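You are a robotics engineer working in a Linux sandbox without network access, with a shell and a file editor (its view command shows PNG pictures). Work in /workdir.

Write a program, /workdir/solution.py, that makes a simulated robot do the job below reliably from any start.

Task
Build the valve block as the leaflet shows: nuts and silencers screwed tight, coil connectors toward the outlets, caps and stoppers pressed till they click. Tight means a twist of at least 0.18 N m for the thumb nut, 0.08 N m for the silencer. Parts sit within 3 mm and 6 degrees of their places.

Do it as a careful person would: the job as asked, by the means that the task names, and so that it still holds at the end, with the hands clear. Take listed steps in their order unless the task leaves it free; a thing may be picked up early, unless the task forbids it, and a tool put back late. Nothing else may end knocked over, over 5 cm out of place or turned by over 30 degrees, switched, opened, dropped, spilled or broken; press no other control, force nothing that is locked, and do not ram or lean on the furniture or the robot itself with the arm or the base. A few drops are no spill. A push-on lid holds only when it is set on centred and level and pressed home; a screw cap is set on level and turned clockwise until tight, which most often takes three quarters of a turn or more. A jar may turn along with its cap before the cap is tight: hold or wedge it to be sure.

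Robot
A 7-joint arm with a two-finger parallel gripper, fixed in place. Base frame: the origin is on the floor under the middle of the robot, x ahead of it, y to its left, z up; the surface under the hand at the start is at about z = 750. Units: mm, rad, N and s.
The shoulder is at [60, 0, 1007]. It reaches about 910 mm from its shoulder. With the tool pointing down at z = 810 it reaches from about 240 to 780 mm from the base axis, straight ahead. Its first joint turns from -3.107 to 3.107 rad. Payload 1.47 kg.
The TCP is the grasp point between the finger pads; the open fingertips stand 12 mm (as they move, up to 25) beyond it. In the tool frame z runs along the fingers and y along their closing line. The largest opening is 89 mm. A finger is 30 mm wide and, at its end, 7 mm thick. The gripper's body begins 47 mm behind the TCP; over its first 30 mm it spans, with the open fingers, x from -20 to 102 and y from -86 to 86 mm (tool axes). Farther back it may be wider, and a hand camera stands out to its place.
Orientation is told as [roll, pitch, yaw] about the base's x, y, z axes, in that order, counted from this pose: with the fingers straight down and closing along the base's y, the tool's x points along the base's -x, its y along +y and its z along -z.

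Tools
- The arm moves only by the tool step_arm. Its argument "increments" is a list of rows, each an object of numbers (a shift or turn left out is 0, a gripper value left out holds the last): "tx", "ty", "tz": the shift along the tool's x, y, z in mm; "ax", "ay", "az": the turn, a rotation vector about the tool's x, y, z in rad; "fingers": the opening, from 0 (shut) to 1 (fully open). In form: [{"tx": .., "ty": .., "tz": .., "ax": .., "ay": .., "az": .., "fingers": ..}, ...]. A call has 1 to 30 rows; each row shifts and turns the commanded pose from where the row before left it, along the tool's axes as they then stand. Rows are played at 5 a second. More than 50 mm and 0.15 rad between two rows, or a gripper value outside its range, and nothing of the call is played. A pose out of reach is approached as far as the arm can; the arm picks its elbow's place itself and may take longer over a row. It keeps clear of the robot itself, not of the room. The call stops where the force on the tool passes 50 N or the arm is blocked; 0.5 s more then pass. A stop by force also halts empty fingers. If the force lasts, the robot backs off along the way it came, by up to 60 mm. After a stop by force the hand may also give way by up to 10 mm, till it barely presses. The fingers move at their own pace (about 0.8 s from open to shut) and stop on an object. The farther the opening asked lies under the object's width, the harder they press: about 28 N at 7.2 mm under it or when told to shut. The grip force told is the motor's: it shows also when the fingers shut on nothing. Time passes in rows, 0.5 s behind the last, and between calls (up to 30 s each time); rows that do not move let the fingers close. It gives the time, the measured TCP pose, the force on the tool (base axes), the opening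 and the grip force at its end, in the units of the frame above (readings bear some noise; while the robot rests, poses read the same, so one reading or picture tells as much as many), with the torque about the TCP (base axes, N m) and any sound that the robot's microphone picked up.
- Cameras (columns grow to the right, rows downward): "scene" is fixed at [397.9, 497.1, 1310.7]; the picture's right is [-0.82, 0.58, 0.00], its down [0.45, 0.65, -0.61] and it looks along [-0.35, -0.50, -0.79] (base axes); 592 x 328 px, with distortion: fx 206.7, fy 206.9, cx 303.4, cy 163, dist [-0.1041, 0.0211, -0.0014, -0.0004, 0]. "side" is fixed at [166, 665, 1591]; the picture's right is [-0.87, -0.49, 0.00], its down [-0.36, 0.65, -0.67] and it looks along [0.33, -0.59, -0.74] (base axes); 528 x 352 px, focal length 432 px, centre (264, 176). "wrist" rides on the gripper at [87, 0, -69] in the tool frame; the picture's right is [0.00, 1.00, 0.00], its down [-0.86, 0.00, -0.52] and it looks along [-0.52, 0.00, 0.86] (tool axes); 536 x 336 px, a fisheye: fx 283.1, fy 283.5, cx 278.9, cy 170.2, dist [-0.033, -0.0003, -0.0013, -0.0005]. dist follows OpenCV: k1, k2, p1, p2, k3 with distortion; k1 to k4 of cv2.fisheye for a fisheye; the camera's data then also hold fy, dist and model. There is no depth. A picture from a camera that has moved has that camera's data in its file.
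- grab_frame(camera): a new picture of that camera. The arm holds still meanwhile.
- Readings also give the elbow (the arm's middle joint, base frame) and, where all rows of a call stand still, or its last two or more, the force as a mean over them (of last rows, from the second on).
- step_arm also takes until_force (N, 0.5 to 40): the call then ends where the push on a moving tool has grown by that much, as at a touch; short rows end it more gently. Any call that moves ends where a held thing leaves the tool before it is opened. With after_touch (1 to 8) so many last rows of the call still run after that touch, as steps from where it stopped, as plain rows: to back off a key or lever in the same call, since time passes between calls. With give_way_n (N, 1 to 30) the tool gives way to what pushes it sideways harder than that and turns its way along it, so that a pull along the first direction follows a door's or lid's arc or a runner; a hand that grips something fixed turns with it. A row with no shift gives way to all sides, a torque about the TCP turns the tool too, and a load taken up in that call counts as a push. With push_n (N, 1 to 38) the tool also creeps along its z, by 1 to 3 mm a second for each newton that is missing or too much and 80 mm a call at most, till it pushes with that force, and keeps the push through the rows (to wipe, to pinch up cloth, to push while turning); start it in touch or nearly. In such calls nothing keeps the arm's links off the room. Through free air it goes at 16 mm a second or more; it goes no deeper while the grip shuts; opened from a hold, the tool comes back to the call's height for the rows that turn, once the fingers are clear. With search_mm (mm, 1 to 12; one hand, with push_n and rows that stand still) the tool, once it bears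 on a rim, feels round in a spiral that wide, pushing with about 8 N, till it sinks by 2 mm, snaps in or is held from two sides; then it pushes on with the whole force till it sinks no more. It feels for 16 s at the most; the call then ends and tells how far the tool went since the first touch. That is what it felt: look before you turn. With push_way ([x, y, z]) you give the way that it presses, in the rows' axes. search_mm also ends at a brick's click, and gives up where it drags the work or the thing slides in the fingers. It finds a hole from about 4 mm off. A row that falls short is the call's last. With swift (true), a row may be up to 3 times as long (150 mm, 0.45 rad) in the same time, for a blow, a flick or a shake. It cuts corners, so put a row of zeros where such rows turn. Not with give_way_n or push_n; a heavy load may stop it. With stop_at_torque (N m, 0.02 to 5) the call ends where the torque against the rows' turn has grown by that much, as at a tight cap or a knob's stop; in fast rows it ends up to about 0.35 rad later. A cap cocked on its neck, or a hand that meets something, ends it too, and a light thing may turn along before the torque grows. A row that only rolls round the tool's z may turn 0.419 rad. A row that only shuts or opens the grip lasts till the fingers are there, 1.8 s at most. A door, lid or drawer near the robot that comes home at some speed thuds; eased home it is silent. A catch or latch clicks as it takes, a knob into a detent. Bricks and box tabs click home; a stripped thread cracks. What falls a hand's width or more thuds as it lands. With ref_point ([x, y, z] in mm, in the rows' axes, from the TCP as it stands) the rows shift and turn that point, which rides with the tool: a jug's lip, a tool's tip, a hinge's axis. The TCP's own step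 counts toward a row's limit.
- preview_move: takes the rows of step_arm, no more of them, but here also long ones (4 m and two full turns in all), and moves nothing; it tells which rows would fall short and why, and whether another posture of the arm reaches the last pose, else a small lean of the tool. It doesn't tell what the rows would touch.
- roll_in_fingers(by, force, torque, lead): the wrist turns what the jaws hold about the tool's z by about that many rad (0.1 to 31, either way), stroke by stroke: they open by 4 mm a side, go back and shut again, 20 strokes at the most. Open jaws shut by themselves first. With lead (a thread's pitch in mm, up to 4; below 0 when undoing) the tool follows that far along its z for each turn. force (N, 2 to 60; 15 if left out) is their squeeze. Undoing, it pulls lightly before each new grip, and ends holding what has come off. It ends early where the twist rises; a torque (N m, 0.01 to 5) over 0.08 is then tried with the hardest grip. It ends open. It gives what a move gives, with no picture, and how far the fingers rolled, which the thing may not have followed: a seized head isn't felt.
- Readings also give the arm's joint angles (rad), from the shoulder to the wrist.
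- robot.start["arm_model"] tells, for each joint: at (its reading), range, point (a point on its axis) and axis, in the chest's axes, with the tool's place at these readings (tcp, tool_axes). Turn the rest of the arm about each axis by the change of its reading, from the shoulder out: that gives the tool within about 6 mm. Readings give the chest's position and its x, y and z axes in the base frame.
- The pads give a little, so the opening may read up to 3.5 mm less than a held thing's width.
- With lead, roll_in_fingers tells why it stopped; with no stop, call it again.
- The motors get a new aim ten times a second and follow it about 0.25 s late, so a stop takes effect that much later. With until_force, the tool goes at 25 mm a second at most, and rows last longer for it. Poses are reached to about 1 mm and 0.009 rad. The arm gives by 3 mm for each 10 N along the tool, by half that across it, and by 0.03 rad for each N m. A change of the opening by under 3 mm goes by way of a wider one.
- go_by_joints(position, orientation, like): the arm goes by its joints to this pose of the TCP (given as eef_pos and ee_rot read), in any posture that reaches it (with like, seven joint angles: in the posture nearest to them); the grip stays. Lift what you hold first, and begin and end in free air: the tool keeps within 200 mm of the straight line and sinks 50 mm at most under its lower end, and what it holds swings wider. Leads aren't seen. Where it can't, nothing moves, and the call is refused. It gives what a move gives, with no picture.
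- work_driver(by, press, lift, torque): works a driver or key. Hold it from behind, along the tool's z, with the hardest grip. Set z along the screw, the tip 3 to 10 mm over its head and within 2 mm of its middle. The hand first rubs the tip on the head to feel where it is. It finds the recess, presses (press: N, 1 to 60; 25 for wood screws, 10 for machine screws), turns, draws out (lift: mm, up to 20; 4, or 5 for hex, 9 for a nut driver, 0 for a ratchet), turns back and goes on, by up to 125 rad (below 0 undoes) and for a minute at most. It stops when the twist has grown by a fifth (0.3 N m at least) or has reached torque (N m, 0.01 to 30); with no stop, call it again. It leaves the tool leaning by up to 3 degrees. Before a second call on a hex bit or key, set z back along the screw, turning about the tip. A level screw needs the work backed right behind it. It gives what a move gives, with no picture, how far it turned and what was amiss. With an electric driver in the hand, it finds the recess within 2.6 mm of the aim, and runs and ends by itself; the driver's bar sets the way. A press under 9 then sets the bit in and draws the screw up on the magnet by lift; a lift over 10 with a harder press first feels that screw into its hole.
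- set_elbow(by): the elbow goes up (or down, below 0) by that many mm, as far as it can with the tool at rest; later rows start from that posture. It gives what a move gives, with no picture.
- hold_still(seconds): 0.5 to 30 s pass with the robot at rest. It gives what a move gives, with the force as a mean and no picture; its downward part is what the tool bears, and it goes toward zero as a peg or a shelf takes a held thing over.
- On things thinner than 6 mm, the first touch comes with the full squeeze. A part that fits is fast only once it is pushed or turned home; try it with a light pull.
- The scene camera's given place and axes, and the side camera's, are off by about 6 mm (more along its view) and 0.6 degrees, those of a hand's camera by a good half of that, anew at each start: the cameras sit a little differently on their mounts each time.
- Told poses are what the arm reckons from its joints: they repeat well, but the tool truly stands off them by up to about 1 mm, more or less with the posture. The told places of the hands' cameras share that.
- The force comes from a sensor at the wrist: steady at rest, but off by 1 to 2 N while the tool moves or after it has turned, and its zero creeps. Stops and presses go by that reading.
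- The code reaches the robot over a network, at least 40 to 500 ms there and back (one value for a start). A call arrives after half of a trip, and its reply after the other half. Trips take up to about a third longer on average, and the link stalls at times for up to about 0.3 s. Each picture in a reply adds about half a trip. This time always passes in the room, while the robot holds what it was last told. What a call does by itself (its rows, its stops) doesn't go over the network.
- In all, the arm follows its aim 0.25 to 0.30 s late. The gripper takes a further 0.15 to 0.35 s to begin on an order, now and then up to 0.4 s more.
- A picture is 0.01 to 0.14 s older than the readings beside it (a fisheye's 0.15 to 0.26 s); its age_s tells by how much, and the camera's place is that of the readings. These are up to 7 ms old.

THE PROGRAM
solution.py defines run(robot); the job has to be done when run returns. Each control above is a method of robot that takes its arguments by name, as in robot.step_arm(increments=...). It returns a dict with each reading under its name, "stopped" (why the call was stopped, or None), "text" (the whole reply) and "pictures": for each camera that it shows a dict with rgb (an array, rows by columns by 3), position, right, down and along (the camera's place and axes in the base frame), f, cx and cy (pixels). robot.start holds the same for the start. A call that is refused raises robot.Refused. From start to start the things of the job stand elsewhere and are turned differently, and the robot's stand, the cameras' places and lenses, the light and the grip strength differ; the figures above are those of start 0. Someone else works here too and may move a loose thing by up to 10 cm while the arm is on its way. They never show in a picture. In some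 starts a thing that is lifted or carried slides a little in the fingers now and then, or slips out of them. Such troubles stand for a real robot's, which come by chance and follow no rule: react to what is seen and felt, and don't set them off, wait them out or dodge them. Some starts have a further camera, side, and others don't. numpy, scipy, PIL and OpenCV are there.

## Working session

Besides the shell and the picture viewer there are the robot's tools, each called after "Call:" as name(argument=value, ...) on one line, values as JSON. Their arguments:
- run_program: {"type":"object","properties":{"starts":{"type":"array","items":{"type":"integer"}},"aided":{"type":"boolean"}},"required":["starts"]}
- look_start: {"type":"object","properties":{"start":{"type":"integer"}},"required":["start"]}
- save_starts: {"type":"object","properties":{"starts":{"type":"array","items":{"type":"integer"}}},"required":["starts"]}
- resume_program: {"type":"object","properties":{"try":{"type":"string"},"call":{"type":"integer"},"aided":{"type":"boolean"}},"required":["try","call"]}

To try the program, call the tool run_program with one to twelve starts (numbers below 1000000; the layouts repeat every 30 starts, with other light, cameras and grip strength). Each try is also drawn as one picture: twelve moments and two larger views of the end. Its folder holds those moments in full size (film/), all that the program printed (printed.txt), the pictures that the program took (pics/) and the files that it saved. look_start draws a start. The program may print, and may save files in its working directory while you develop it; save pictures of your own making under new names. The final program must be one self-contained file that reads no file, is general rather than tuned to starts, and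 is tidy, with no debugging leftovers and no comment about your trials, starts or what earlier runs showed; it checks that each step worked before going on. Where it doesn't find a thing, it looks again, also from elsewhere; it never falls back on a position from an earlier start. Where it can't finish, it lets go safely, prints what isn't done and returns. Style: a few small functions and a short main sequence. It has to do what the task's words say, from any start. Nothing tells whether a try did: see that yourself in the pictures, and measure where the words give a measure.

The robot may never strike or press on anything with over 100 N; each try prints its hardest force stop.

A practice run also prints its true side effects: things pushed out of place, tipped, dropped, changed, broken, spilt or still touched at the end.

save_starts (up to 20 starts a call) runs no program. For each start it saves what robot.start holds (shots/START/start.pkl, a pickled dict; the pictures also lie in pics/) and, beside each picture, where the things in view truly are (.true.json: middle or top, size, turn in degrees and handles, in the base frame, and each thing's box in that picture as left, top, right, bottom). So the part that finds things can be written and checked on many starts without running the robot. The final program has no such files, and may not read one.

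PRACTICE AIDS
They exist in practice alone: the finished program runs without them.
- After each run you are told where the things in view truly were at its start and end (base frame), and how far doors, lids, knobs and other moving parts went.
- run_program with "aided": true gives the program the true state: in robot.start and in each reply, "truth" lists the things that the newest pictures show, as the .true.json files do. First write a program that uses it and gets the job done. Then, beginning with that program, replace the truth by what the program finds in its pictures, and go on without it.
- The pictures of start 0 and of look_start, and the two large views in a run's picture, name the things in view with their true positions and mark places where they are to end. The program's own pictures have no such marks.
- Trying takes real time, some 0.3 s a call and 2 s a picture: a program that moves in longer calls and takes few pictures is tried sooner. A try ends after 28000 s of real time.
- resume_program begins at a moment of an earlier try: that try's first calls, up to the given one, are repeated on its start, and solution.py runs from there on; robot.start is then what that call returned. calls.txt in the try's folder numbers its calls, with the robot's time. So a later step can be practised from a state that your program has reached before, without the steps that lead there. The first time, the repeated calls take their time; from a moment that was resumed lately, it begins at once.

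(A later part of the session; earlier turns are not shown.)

```bash
cd /workdir; ls; ls src dev tmp runs | head -120; wc -l src/*; cat src/a_shapes.py
```

```text
dev
pics
runs
shots
solution.py
src
start0
tmp
dev:
base0.py
base1.py
build.py
geo.py
hooks.py
lib.py
m_survey.py
survey0.py
survey1.py

runs:
002_start1
004_start0
005_start0
006_start0
007_start0
008_start0
009_start12
009_start14
009_start18
009_start7
010_start12
010_start9
011_start9
012_start60
012_start61
012_start62
012_start63
012_start64
012_start65
012_start66
012_start67
012_start68
012_start69
012_start70
012_start71
013_start72

src:
a_shapes.py
b_see.py
c_parts.py
d_arm.py
e_scene.py

tmp:
a.png
b.png
c1.py
col.pkl
f1.py
f2.py
f3.py
fix.pkl
k1.py
l2.py
l3.py
lst.py
mont.py
o1.txt
o2.txt
p1.py
p2.py
t1.py
t2.py
t3.py
t4.py
t5.py
t6.py
t7.py
t8.py
up.py
  247 src/a_shapes.py
  253 src/b_see.py
  260 src/c_parts.py
  182 src/d_arm.py
   86 src/e_scene.py
 1028 total
"""Builds the valve block as its leaflet shows, seeing through the wrist camera.

Lengths are mm, angles rad, forces N. A pose is a 4x4 matrix in the base frame.
"""
from collections import namedtuple
from contextlib import suppress
from functools import cache

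import cv2
import numpy as np
from scipy.optimize import least_squares
from scipy.spatial.transform import Rotation

cv2.setNumThreads(1)
RNG = np.random.default_rng(0)
TABLE = 750.0
UP = np.array([0.0, 0.0, 1.0])


class Trouble(Exception):
    """A step did not work out."""


# ---------------------------------------------------------------- geometry

def turn(vector):
    return Rotation.from_rotvec(vector).as_matrix()


def frame(place=(0, 0, 0), axes=np.eye(3)):
    """A pose, or a stack of poses."""
    place = np.asarray(place, float)
    pose = np.zeros(np.broadcast_shapes(place.shape[:-1], axes.shape[:-2]) + (4, 4))
    pose[..., :3, :3], pose[..., :3, 3], pose[..., 3, 3] = axes, place, 1
    return pose


def level(x, y, z, yaw=0.0):
    return frame([x, y, z], turn([0, 0, yaw]))


def raised(pose, height):
    return frame(UP * height) @ pose


def put(pose, points):
    return np.asarray(points) @ pose[..., :3, :3].swapaxes(-1, -2) + pose[..., None, :3, 3]


def unit(vectors):
    return vectors / (np.linalg.norm(vectors, axis=-1, keepdims=True) + 1e-12)


def apart(a, b):
    return np.linalg.norm(a[..., :3, 3] - b[..., :3, 3], axis=-1)


def yaw_of(pose):
    return np.arctan2(pose[1, 0], pose[0, 0])


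def wrap(angle):
    return (angle + np.pi) % (2 * np.pi) - np.pi


def swing(a, b):
    """The shortest turn, as a rotation vector, that takes direction a to b."""
    axis = np.cross(a, b)
    return unit(axis + [1e-9, 0, 0]) * np.arctan2(np.linalg.norm(axis), np.dot(a, b))


def grid(*axes):
    return np.stack(np.meshgrid(*axes, indexing="ij"), -1).astype(float)


def spread(half, step):
    """The middles of cells of about that size between -half and half."""
    count = max(1, round(2 * half / step))
    return (np.arange(count) + 0.5) * 2 * half / count - half


# ---------------------------------------------------------------- solids

MAT, GREY, RED, BLUE, BLACK, YELLOW, GREEN, TAN, BRASS, STEEL, HOLE, WHITE, ANY = range(13)
Solid = namedtuple("Solid", "round pose half paint")


def box(x, y, z, paint=ANY):
    """A box from three ranges; a single number is a size about zero."""
    low, high = np.array([(-r / 2, r / 2) if np.isscalar(r) else r for r in (x, y, z)], float).T
    return Solid(False, frame((low + high) / 2), abs(high - low) / 2, paint)


def rod(width, z, paint=ANY, at=(0, 0)):
    return Solid(True, frame([*at, np.mean(z)]), np.array([width, width, z[1] - z[0]]) / 2, paint)


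def hole(width, z, at=(0, 0), paint=HOLE):
    return rod(width, (z - 0.15, z + 0.15), paint, at)


def slab(x, y, height, top=GREY, flanks=STEEL):
    """A block whose top is the plane z = 0."""
    return [box(x, y, (-height, -0.3), flanks), box(x, y, (-0.3, 0), top)]


def moved(solids, pose):
    return [s._replace(pose=pose @ s.pose) for s in solids]


def cast(solids, origins, rays):
    """How far each ray goes till it meets a solid, and that solid's paint."""
    origins, rays = (np.asarray(a, np.float32) for a in np.broadcast_arrays(origins, rays))
    shape, origins, rays = rays.shape[:-1], origins.reshape(-1, 3), rays.reshape(-1, 3)
    depth, paint = np.full(len(rays), 1e4, np.float32), np.full(len(rays), ANY)
    along, square = (origins * rays).sum(1), (origins * origins).sum(1)
    for s in solids:
        middle, axes, half = (np.float32(a) for a in (s.pose[:3, 3], s.pose[:3, :3], s.half))
        miss = square - 2 * (origins @ middle) + middle @ middle - (rays @ middle - along) ** 2
        near = np.flatnonzero(miss < half @ half + 4)
        o, d = axes.T @ (origins[near] - middle).T, axes.T @ rays[near].T + np.float32(1e-7)
        reach = half[:, None] / abs(d)
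        enter, leave = -o / d - reach, -o / d + reach
        if s.round:
            a = d[0] ** 2 + d[1] ** 2
            b = (o[0] * d[0] + o[1] * d[1]) / a
            chord = half[0] ** 2 / a - ((o[0] * d[1] - o[1] * d[0]) / a) ** 2
            chord = np.sign(chord) * np.sqrt(abs(chord))
            enter[:2], leave[:2] = -b - chord, -b + chord
        enter, leave = enter.max(0), leave.min(0)
        hit = (enter < leave) & (leave > 0) & (enter < depth[near])
        depth[near[hit]], paint[near[hit]] = enter[hit], s.paint
    return depth.reshape(shape), paint.reshape(shape)


def ring(radius, step):
    angle = spread(np.pi, min(step / radius, 0.6))
    return np.stack([np.cos(angle), np.sin(angle), 0 * angle], 1)


def skin(s, step):
    """Points on a solid's surface, and their normals scaled by the area each stands for."""
    if s.round:
        radius, half = s.half[0], s.half[2]
        out, heights = ring(radius, step), spread(half, step)
        faces = [(out * radius + UP * z, out * 4 * np.pi * radius * half / len(heights)) for z in heights]
        bands = radius / 2 + spread(radius / 2, step)
        faces += [(ring(r, step) * r + UP * half * side, UP * side * 2 * np.pi * r * radius / len(bands))
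                  for r in bands for side in (-1, 1)]
    else:
        faces = [(grid(*[[side * h] if i == axis else spread(h, step) for i, h in enumerate(s.half)]).reshape(-1, 3),
                  np.eye(3)[axis] * side * 4 * s.half.prod() / s.half[axis]) for axis in range(3) for side in (-1, 1)]
    normals = np.concatenate([np.broadcast_to(n / len(p), p.shape) for p, n in faces])
    return put(s.pose, np.concatenate([p for p, _ in faces])), normals @ s.pose[:3, :3].T


def outline(s, step):
    """Points on a solid's edges (a rod's flanks as seen from x), and the stretch of edge at each."""
    if s.round:
        radius, half = s.half[0], s.half[2]
        out = ring(radius, step)
        lines = [(out * radius + UP * z, np.cross(UP, out) * 2 * np.pi * radius)
                 for z in ((-half, half) if half > 0.5 else (0,))]
        lines += [(grid([0], [y], spread(half, step)).reshape(-1, 3), UP * 2 * half)
                  for y in (-radius, radius) if half > 0.5]
    else:
        lines = [(grid(*[spread(h, step) if i == axis else (-h, h) for i, h in enumerate(s.half)]).reshape(-1, 3),
                  np.eye(3)[axis] * 8 * s.half[axis]) for axis in range(3)]
    tangents = np.concatenate([np.broadcast_to(t / len(p), p.shape) for p, t in lines])
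    return put(s.pose, np.concatenate([p for p, _ in lines])), tangents @ s.pose[:3, :3].T


def gathered(sampler, solids, step):
    return [np.concatenate(column) for column in zip(*[sampler(s, step) for s in solids])]


# ---------------------------------------------------------------- the things of the job
# A fixture's frame lies in its top face, x away from the robot.

BORES = [(20.7, y) for y in (-81, -27, 27, 81)]
STUDS = [(20.7, y) for y in (-123.5, 123.5)]
EXHAUSTS = [(-27.3, y) for y in (-107.7, 107.7)]
TEST_PORTS = [(-27.3, y) for y in (-27, 27)]

BLOCK = (slab(91, 286, 32) + [box(42, 330, (-32, -26), STEEL)]
         + [hole(w, 0, at, STEEL) for w, places in ((15.4, BORES), (9.6, EXHAUSTS), (7.8, TEST_PORTS)) for at in places]
         + [rod(w, (0.5, top), STEEL, at) for at in STUDS for w, top in ((14, 4), (8, 21))]
         + [box((-57, -45), (y - 8, y + 8), (-24, -8)) for _, y in BORES])
RACK_HOLES = [hole(w, 0, (x, y), STEEL) for y in (-78, -26, 26, 78) for x, w in ((58, 16), (0, 10))]
REST = [box(58, 204, (-22, -18), STEEL)] + [box(54, (y - 6, y + 6), (-22, -6), STEEL) for y in (-100, 100)]
LEAFLET = moved(slab(303, 421, 120, ANY, ANY), frame([151.5, 0, 0]))
GROUND = [box((280, 1000), 2000, (TABLE - 10, TABLE), MAT)]

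QUARTERS = Rotation.create_group("O").as_matrix()


class Kind:
    """A sort of part, upright about its middle.

    stances: the ways it rests on a table, as (tilt vector, height of its middle, regrasps till upright).
    """

    def __init__(self, name, count, paint, solids, stances):
        self.name, self.count, self.paint, self.solids, self.stances = name, count, paint, solids, stances
        self.round = solids[0].round
        self.points = gathered(skin, solids, 3)[0]
        self.size = np.linalg.norm(self.points, axis=1).max()
        self.half = self.points[:, 2].max()


def round_stances(half, lying_tilt, lying_height):
    return [((0, 0, 0), half, 0), ((0, lying_tilt, 0), lying_height, 1), ((0, np.pi, 0), half, 2)]


def coil(name, paint):
    solids = [box(30, 30, 30, paint), box((-21, -15), 22, 20, WHITE), hole(13, 15), hole(13, -15)]
    solids += [box((-27, -21), (y - 0.6, y + 0.6), 6, BRASS) for y in (-6, 0, 6)]
    return Kind(name, 2, paint, solids, [((0, 0, 0), 15, 0), ((0, np.pi / 2, 0), 15, 1), ((np.pi / 2, 0, 0), 15, 2)])


CARTRIDGE = Kind("cartridge", 4, BRASS, [rod(12, (-12, 34), STEEL), rod(24, (-16, -12), BRASS),
                                         rod(14, (-34, -16), BRASS)], round_stances(34, 1.70, 10.4))
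NUT = Kind("thumb nut", 2, BLACK, [rod(27.4, (-3, 8), BLACK), rod(16, (-8, -3), BLACK), hole(8, 8), hole(8, -8)],
           round_stances(8, np.pi / 2, 13.7))
SILENCER = Kind("silencer", 2, TAN, [rod(18, (-5, 18.5), TAN), rod(19.4, (-12.5, -5), BRASS),
                                     rod(9.5, (-18.5, -12.5), BRASS)], round_stances(18.5, 1.59, 9.2))
STOPPER = Kind("stopper", 2, GREEN, [rod(16, (-5, 17), GREEN), rod(8, (-17, -5), GREEN)],
               round_stances(17, np.pi / 2, 8))
CAP = Kind("cap", 4, YELLOW, [rod(21, (-7, 7), YELLOW), hole(12, -7)], round_stances(7, 1.53, 10.4))
BLUE_COIL, BLACK_COIL = coil("blue coil", BLUE), coil("black coil", BLACK)
KINDS = [CARTRIDGE, NUT, SILENCER, STOPPER, BLUE_COIL, BLACK_COIL, CAP]
PLATE = slab(34, 280, 6, RED, RED) + [hole(13, 0, (0, y), ANY) for _, y in BORES]
PLATE += [hole(8.6, 0, (0, y), ANY) for _, y in STUDS]


def hand_solids(opening):
    """The gripper, its camera and the wrist in the tool frame, the two fingertips first."""
    tip, y = fingertip(opening), opening / 2
    links = [((-18, 0), 7), ((-38, -18), 11), ((-55, -38), 20), ((-72, -55), 35)]
    return ([box(30, (side * y, side * (y + thick)), np.add(z, tip)) for z, thick in links for side in (-1, 1)]
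            + [box(40, 2 * min(86, y + 55), (-80, -47)), box(80, 130, (-160, -80)), box((-62, 0), 70, (-130, -85)),
               box((20, 107), 34, (-100, -66)), rod(100, (-300, -160))])


def fingertip(opening):
    """How far the fingertips stand beyond the TCP."""
    return np.interp(opening, [0, 13, 27, 40, 53, 70, 89], [24.7, 25, 24.8, 23.8, 22, 18.5, 12])
```

```bash
cd /workdir; cat src/b_see.py
```

```text
# ---------------------------------------------------------------- pictures

def pick(image, x, y, outside=0):
    """The image's values at those columns and rows."""
    x, y = np.atleast_2d(np.float32(x), np.float32(y))
    return cv2.remap(image, x, y, cv2.INTER_LINEAR, borderValue=outside)


def blur(image, sigma):
    return cv2.GaussianBlur(image, (0, 0), sigma)


class Picture:
    """A wrist picture. Its camera's pose is the tool's pose times the mount."""
    mount = frame([86.8, 0, -70], turn([-0.4255, -0.4263, 1.529]))
    grey = np.zeros(3)

    def __init__(self, shot, tool, opening):
        self.rgb, self.tool, self.opening = shot["rgb"], tool, opening
        self.focal, self.middle = np.array([shot["f"], shot["fy"]]), np.array([shot["cx"], shot["cy"]])
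        self.lens = np.r_[shot["dist"][3::-1], 1]

    @property
    def camera(self):
        return self.tool @ Picture.mount

    def project(self, points):
        camera = self.camera
        q = (points - camera[:3, 3]) @ camera[:3, :3]
        side = np.hypot(q[..., 0], q[..., 1]) + 1e-9
        angle = np.minimum(np.arctan2(side, q[..., 2]), 1.5)
        return q[..., :2] * (angle * np.polyval(self.lens, angle ** 2) / side)[..., None] * self.focal + self.middle

    def covers(self, pixels, margin=3):
        size = np.array(self.rgb.shape[1::-1])
        inside = ((pixels > margin) & (pixels < size - 1 - margin)).all(-1)
        return inside & (np.linalg.norm(pixels - self.middle, axis=-1) < 272 - margin)

    def look(self, points, solids):
        """Colours along the rays to those points, and the depth and paint of what is known there."""
        eye, pixels = self.camera[:3, 3], self.project(points)
        fingers = moved(hand_solids(self.opening)[:9], self.tool)
        depth, paint = cast(solids + fingers, eye, unit(points - eye))
        depth[~self.covers(pixels)] = 0
        colours = pick(np.float32(self.rgb), pixels[..., 0], pixels[..., 1])
        return colours, depth, paint

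    def sees(self, points, depth, slack=2):
        return depth > np.linalg.norm(points - self.camera[:3, 3], axis=-1) - slack


def tones(colours):
    """Log red over green, log blue over green, and log brightness."""
    red, green, blue = np.moveaxis(np.log(colours + 4), -1, 0)
    return np.stack([red - green, blue - green, (red + green + blue) / 3], -1)


# Each paint, relative to the fixtures' grey: a line of hues from ... to, its width, a range of brightness.
PAINTS = {
    MAT: ((-0.37, -0.20), (-0.24, -0.15), 0.01, (-1.3, 0.2)),
    GREY: ((0.0, 0.0), (0.0, 0.01), 0.01, (-0.35, 0.6)),
    RED: ((0.8, -0.14), (1.4, -0.14), 0.05, (-2.5, 0.3)),
    BLUE: ((-0.8, 0.66), (-0.35, 0.52), 0.05, (-2.0, 0.3)),
    BLACK: ((0.0, 0.0), (-0.08, -0.04), 0.01, (-4.0, -0.55)),
    YELLOW: ((0.18, -0.9), (0.24, -1.6), 0.02, (-1.2, 0.3)),
    GREEN: ((-0.6, -0.43), (-1.05, -0.65), 0.02, (-1.5, 0.2)),
    TAN: ((0.25, -0.42), (0.32, -0.58), 0.02, (-1.3, 0.2)),
    BRASS: ((0.19, -0.58), (0.14, -0.85), 0.05, (-1.8, 0.4)),
    STEEL: ((0.0, 0.0), (-0.16, -0.12), 0.04, (-4.0, 1.0)),
    HOLE: ((0.0, 0.0), (0.0, 0.01), 9.0, (-5.0, -1.45)),
    WHITE: ((0.0, -0.03), (0.0, -0.09), 0.01, (-0.5, 0.7)),
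    ANY: ((0.0, 0.0), (0.0, 0.01), 9.0, (-9.0, 9.0)),
}


def unlike(tone, paint):
    """How far tones are from a paint."""
    start, end, width, (dark, bright) = PAINTS[paint]
    line, hue = np.float32(end) - np.float32(start), tone[..., :2] - np.float32(start)
    hue = hue - np.clip(hue @ line / (line @ line), 0, 1)[..., None] * line
    off_hue = np.maximum(np.hypot(hue[..., 0], hue[..., 1]) - width, 0)
    return np.hypot(off_hue, 0.4 * (tone[..., 2] - np.clip(tone[..., 2], dark, bright)))


def evidence(colours, known):
    """A function that tells, from -1 to 1, where a paint explains the colours better than the known paints."""
    tone = tones(colours) - np.float32(Picture.grey)
    rival = np.full(known.shape, 0.35, np.float32)
    for paint in np.unique(known):
        near = cv2.dilate(np.uint8(known == paint), np.ones((3, 3))) > 0
        rival[near] = np.minimum(rival[near], unlike(tone[near], paint))

    @cache
    def for_paint(paint):
        miss = unlike(tone, paint)
        return (rival - miss) / (rival + miss + 0.1)
    return for_paint


# ---------------------------------------------------------------- finding the fixtures

CELL = 4
PLAN = grid(np.arange(280, 960, CELL), np.arange(-800, 800, CELL), [0])[:, :, 0]


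def redness(pictures, z):
    """The table seen from above: how much redder than the mat each cell at that height is."""
    points, layers = PLAN + UP * z, []
    for picture in pictures:
        colours, depth, _ = picture.look(points, [])
        layers.append(np.where(picture.sees(points, depth), tones(colours)[..., 0], np.nan))
    layers = np.sort(layers, 0)
    median = np.take_along_axis(layers, np.isfinite(layers).sum(0, keepdims=True) // 2, 0)[0]
    return median - np.nanpercentile(median[(PLAN[..., 0] < 800) & (abs(PLAN[..., 1]) < 450)], 25)


def find_rectangle(mask, sizes, z, yaws=np.arange(-0.48, 0.5, 0.04)):
    """The pose and size at which a rectangle stands out best in a plan mask, and by how much."""
    def match(size, yaw):
        cells = int(np.hypot(*size) / 2 + 20) // CELL
        span = CELL * np.arange(-cells, cells + 1)
        beyond = (abs(grid(span, span) @ turn([0, 0, yaw])[:2, :2]) - np.array(size) / 2).max(-1)
        inner, rim = beyond < 0, abs(beyond - 10) < 10
        contrast = cv2.filter2D(np.float32(mask), -1, np.float32(inner / inner.sum() - rim / rim.sum()))
        x, y, _ = PLAN.reshape(-1, 3)[contrast.argmax()]
        return level(x, y, z, yaw), size, contrast.max()

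    yaw = yaw_of(max((match(sizes[0], yaw) for yaw in yaws), key=lambda m: m[2])[0])
    return max((match(size, yaw) for size in sizes), key=lambda m: m[2])


def find_edges(picture, points, tangents, reach):
    """The strongest edge across each model edge: its pixel, its normal and a weight."""
    pixels = picture.project(points)
    along = unit(picture.project(points + 0.1 * unit(tangents)) - pixels)
    normal, steps = along[:, ::-1] * [1, -1], np.arange(-reach - 1, reach + 1.1, 0.5)
    image, across = blur(np.float32(picture.rgb), 0.7), pixels[:, None] + normal[:, None] * steps[:, None]
    profile = sum(pick(image, *np.moveaxis(across + k * along[:, None], -1, 0)) for k in (-1, 0, 1)) / 3
    slope, steps = np.linalg.norm(profile[:, 2:] - profile[:, :-2], axis=2), steps[1:-1]
    peak = (slope * np.exp(-0.5 * (steps / reach) ** 2))[:, 1:-1].argmax(1) + 1
    a, b, c = (slope[np.arange(len(peak)), peak + k] for k in (-1, 0, 1))
    offset = steps[peak] + 0.5 * np.clip(0.5 * (a - c) / np.minimum(a - 2 * b + c, -1e-6), -1, 1)
    return pixels + normal * offset[:, None], normal, np.minimum(b / 15, 1) * (b > 4)


FLAT, ANY_POSE, STRETCH = [0, 1, 5], [0, 1, 2, 3, 4, 5], [0, 1, 5, 6, 7]


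def fit_edges(pictures, solids, pose, free, reaches=(12, 8, 5, 3, 2), calibrate=False):
    """Moves a pose till the edges of its face z = 0 meet those in the pictures; tells the share that do.

    free picks out of three shifts, three turns and two stretches. calibrate fits the camera's mount too.
    """
    points, tangents = gathered(outline, [s for s in solids if s.half[2] < 0.5], 5)
    mount, values = Picture.mount, np.zeros(len(free) + 6 * calibrate)

    def shifted(values):
        step = np.zeros(10)
        step[free] = values[:len(free)]
        if calibrate:
            Picture.mount = mount @ frame(values[-6:-3], turn(values[-3:] / 200))
        return pose @ frame(step[:3], turn(step[3:6] / 200)) @ np.diag(1 + step[6:] / 200)

    def misses(values, found):
        placed = put(shifted(values), points)
        return np.concatenate([((p.project(placed[seen]) - pixels) * normal).sum(1) * weight
                               for p, seen, pixels, normal, weight in found] + [0.03 * values])

    for reach in reaches:
        now = shifted(values)
        placed, along = put(now, points), tangents @ now[:3, :3].T
        shown = [(p, p.sees(placed, p.look(placed[None], [])[1][0])) for p in pictures]
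        found = [(p, seen, *find_edges(p, placed[seen], along[seen], reach)) for p, seen in shown if seen.any()]
        values = least_squares(misses, values, args=(found,), loss="cauchy", f_scale=reach / 4, ftol=1e-4).x
    weights = np.concatenate([f[-1] for f in found] + [0 * values])
    return shifted(values), np.mean(abs(misses(values, found)) < weights)


def is_grey(red):
    return (red > 0.17) & (red < 0.8)


def find_block(pictures):
    """The block's pose; the camera's mount and its tone of grey are measured on it."""
    pose, _, _ = find_rectangle(is_grey(redness(pictures, TABLE + 30)), [(91, 286)], TABLE + 32)
    pose, _ = fit_edges(pictures, BLOCK, pose, FLAT, (12, 8, 5))
    pose, met = fit_edges(pictures, BLOCK, pose, FLAT, (8, 5, 3, 2), calibrate=True)
    log('block', pose[:3, 3], yaw_of(pose), met)  #DEV
    if met < 0.7:
        raise Trouble("the block was not found")
    top = put(pose, grid(spread(35, 10), spread(130, 10), [0])[:, :, 0])
    looks = [picture.look(top, moved(BLOCK, pose)) for picture in pictures]
    Picture.grey = np.median(np.concatenate([tones(c)[(paint == GREY) & (d > 0)] for c, d, paint in looks]), 0)
    return pose


def find_slab(pictures, mask, width, height):
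    """The rack or the tray, as solids; their lengths vary."""
    sizes = [(width + dx, 210 + dy) for dx in (0, -20, 20) for dy in (0, -20, 20, 40)]
    pose, size, _ = find_rectangle(mask, sizes, TABLE + height)
    pose, met = fit_edges(pictures, slab(*size, height), pose, STRETCH, (16, 12, 8, 5, 3, 2))
    stretch = np.linalg.norm(pose[:3, :2], axis=0)
    log('slab', pose[:3, 3], round(yaw_of(pose), 3), size, size * stretch, round(met, 2))  #DEV
    if met < 0.6:
        raise Trouble("the rack or the tray was not found")
    return level(*pose[:3, 3], yaw_of(pose)), slab(*size * stretch, height)


def find_leaflet(pictures, mask):
    """The pose of the middle of the leaflet's lower edge; x runs up its slope."""
    pose, _, _ = find_rectangle(mask, [(40, 421)], TABLE + 4)
    pose, met = fit_edges(pictures, LEAFLET, pose @ frame([-20, 0, 0], turn([0, -1.07, 0])), ANY_POSE)
    log('leaflet', pose[:3, 3], Rotation.from_matrix(pose[:3, :3]).as_euler('xyz'), round(met, 2))  #DEV
    if met < 0.6:
        raise Trouble("the leaflet was not found")
    return pose


def find_plate(pictures):
    """The pose of the plate's upper face, wherever it lies."""
    finds = [find_rectangle(redness(pictures, z) > 0.8, [(34, 280)], z, spread(np.pi / 2, 0.06))
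             for z in TABLE + np.array([8, 22, 45, 85])]
    pose, met = fit_edges(pictures, PLATE, max(finds, key=lambda find: find[2])[0], ANY_POSE)
    if pose[2, 2] > np.cos(0.05):
        pose, met = fit_edges(pictures, PLATE, level(*pose[:3, 3], yaw_of(pose)), [2] + FLAT, (3, 2))
    log('plate', pose[:3, 3], Rotation.from_matrix(pose[:3, :3]).as_euler('xyz'), round(met, 2))  #DEV
    if met < 0.6:
        raise Trouble("the plate was not found")
    return pose


def drawn_coils(leaflet):
    """Where the leaflet's view from above shows the coil of each bore."""
    return put(leaflet, [[61.2, 0.57 * y - 101.5, 0] for _, y in BORES])


def read_coils(pictures, leaflet):
    """The kind of coil that the leaflet shows on each bore."""
    patch = grid(spread(9, 1), spread(9, 1), [0])[:, :, 0] @ leaflet[:3, :3].T
    points, readings = drawn_coils(leaflet)[:, None, None] + patch, []
    for picture in pictures:
        colours, depth, _ = picture.look(points.reshape(-1, len(patch), 3), [])
        hue = (tones(colours) - Picture.grey)[..., 1].reshape(len(BORES), -1)
        shown = picture.sees(points, depth.reshape(points.shape[:-1])).all((1, 2)) & (hue.min(1) < -0.5)
        readings.append(np.where(shown, np.percentile(hue, 85, axis=1), np.nan))
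    blue = np.ma.median(np.ma.masked_invalid(readings), 0).filled(np.nan)
    log('coil reading', blue)  #DEV
    low, high = np.sort(blue)[1:3]
    if np.isnan(blue).any() or high - low < 0.15:
        raise Trouble("the leaflet could not be read")
    return [BLUE_COIL if b > low else BLACK_COIL for b in blue]
```

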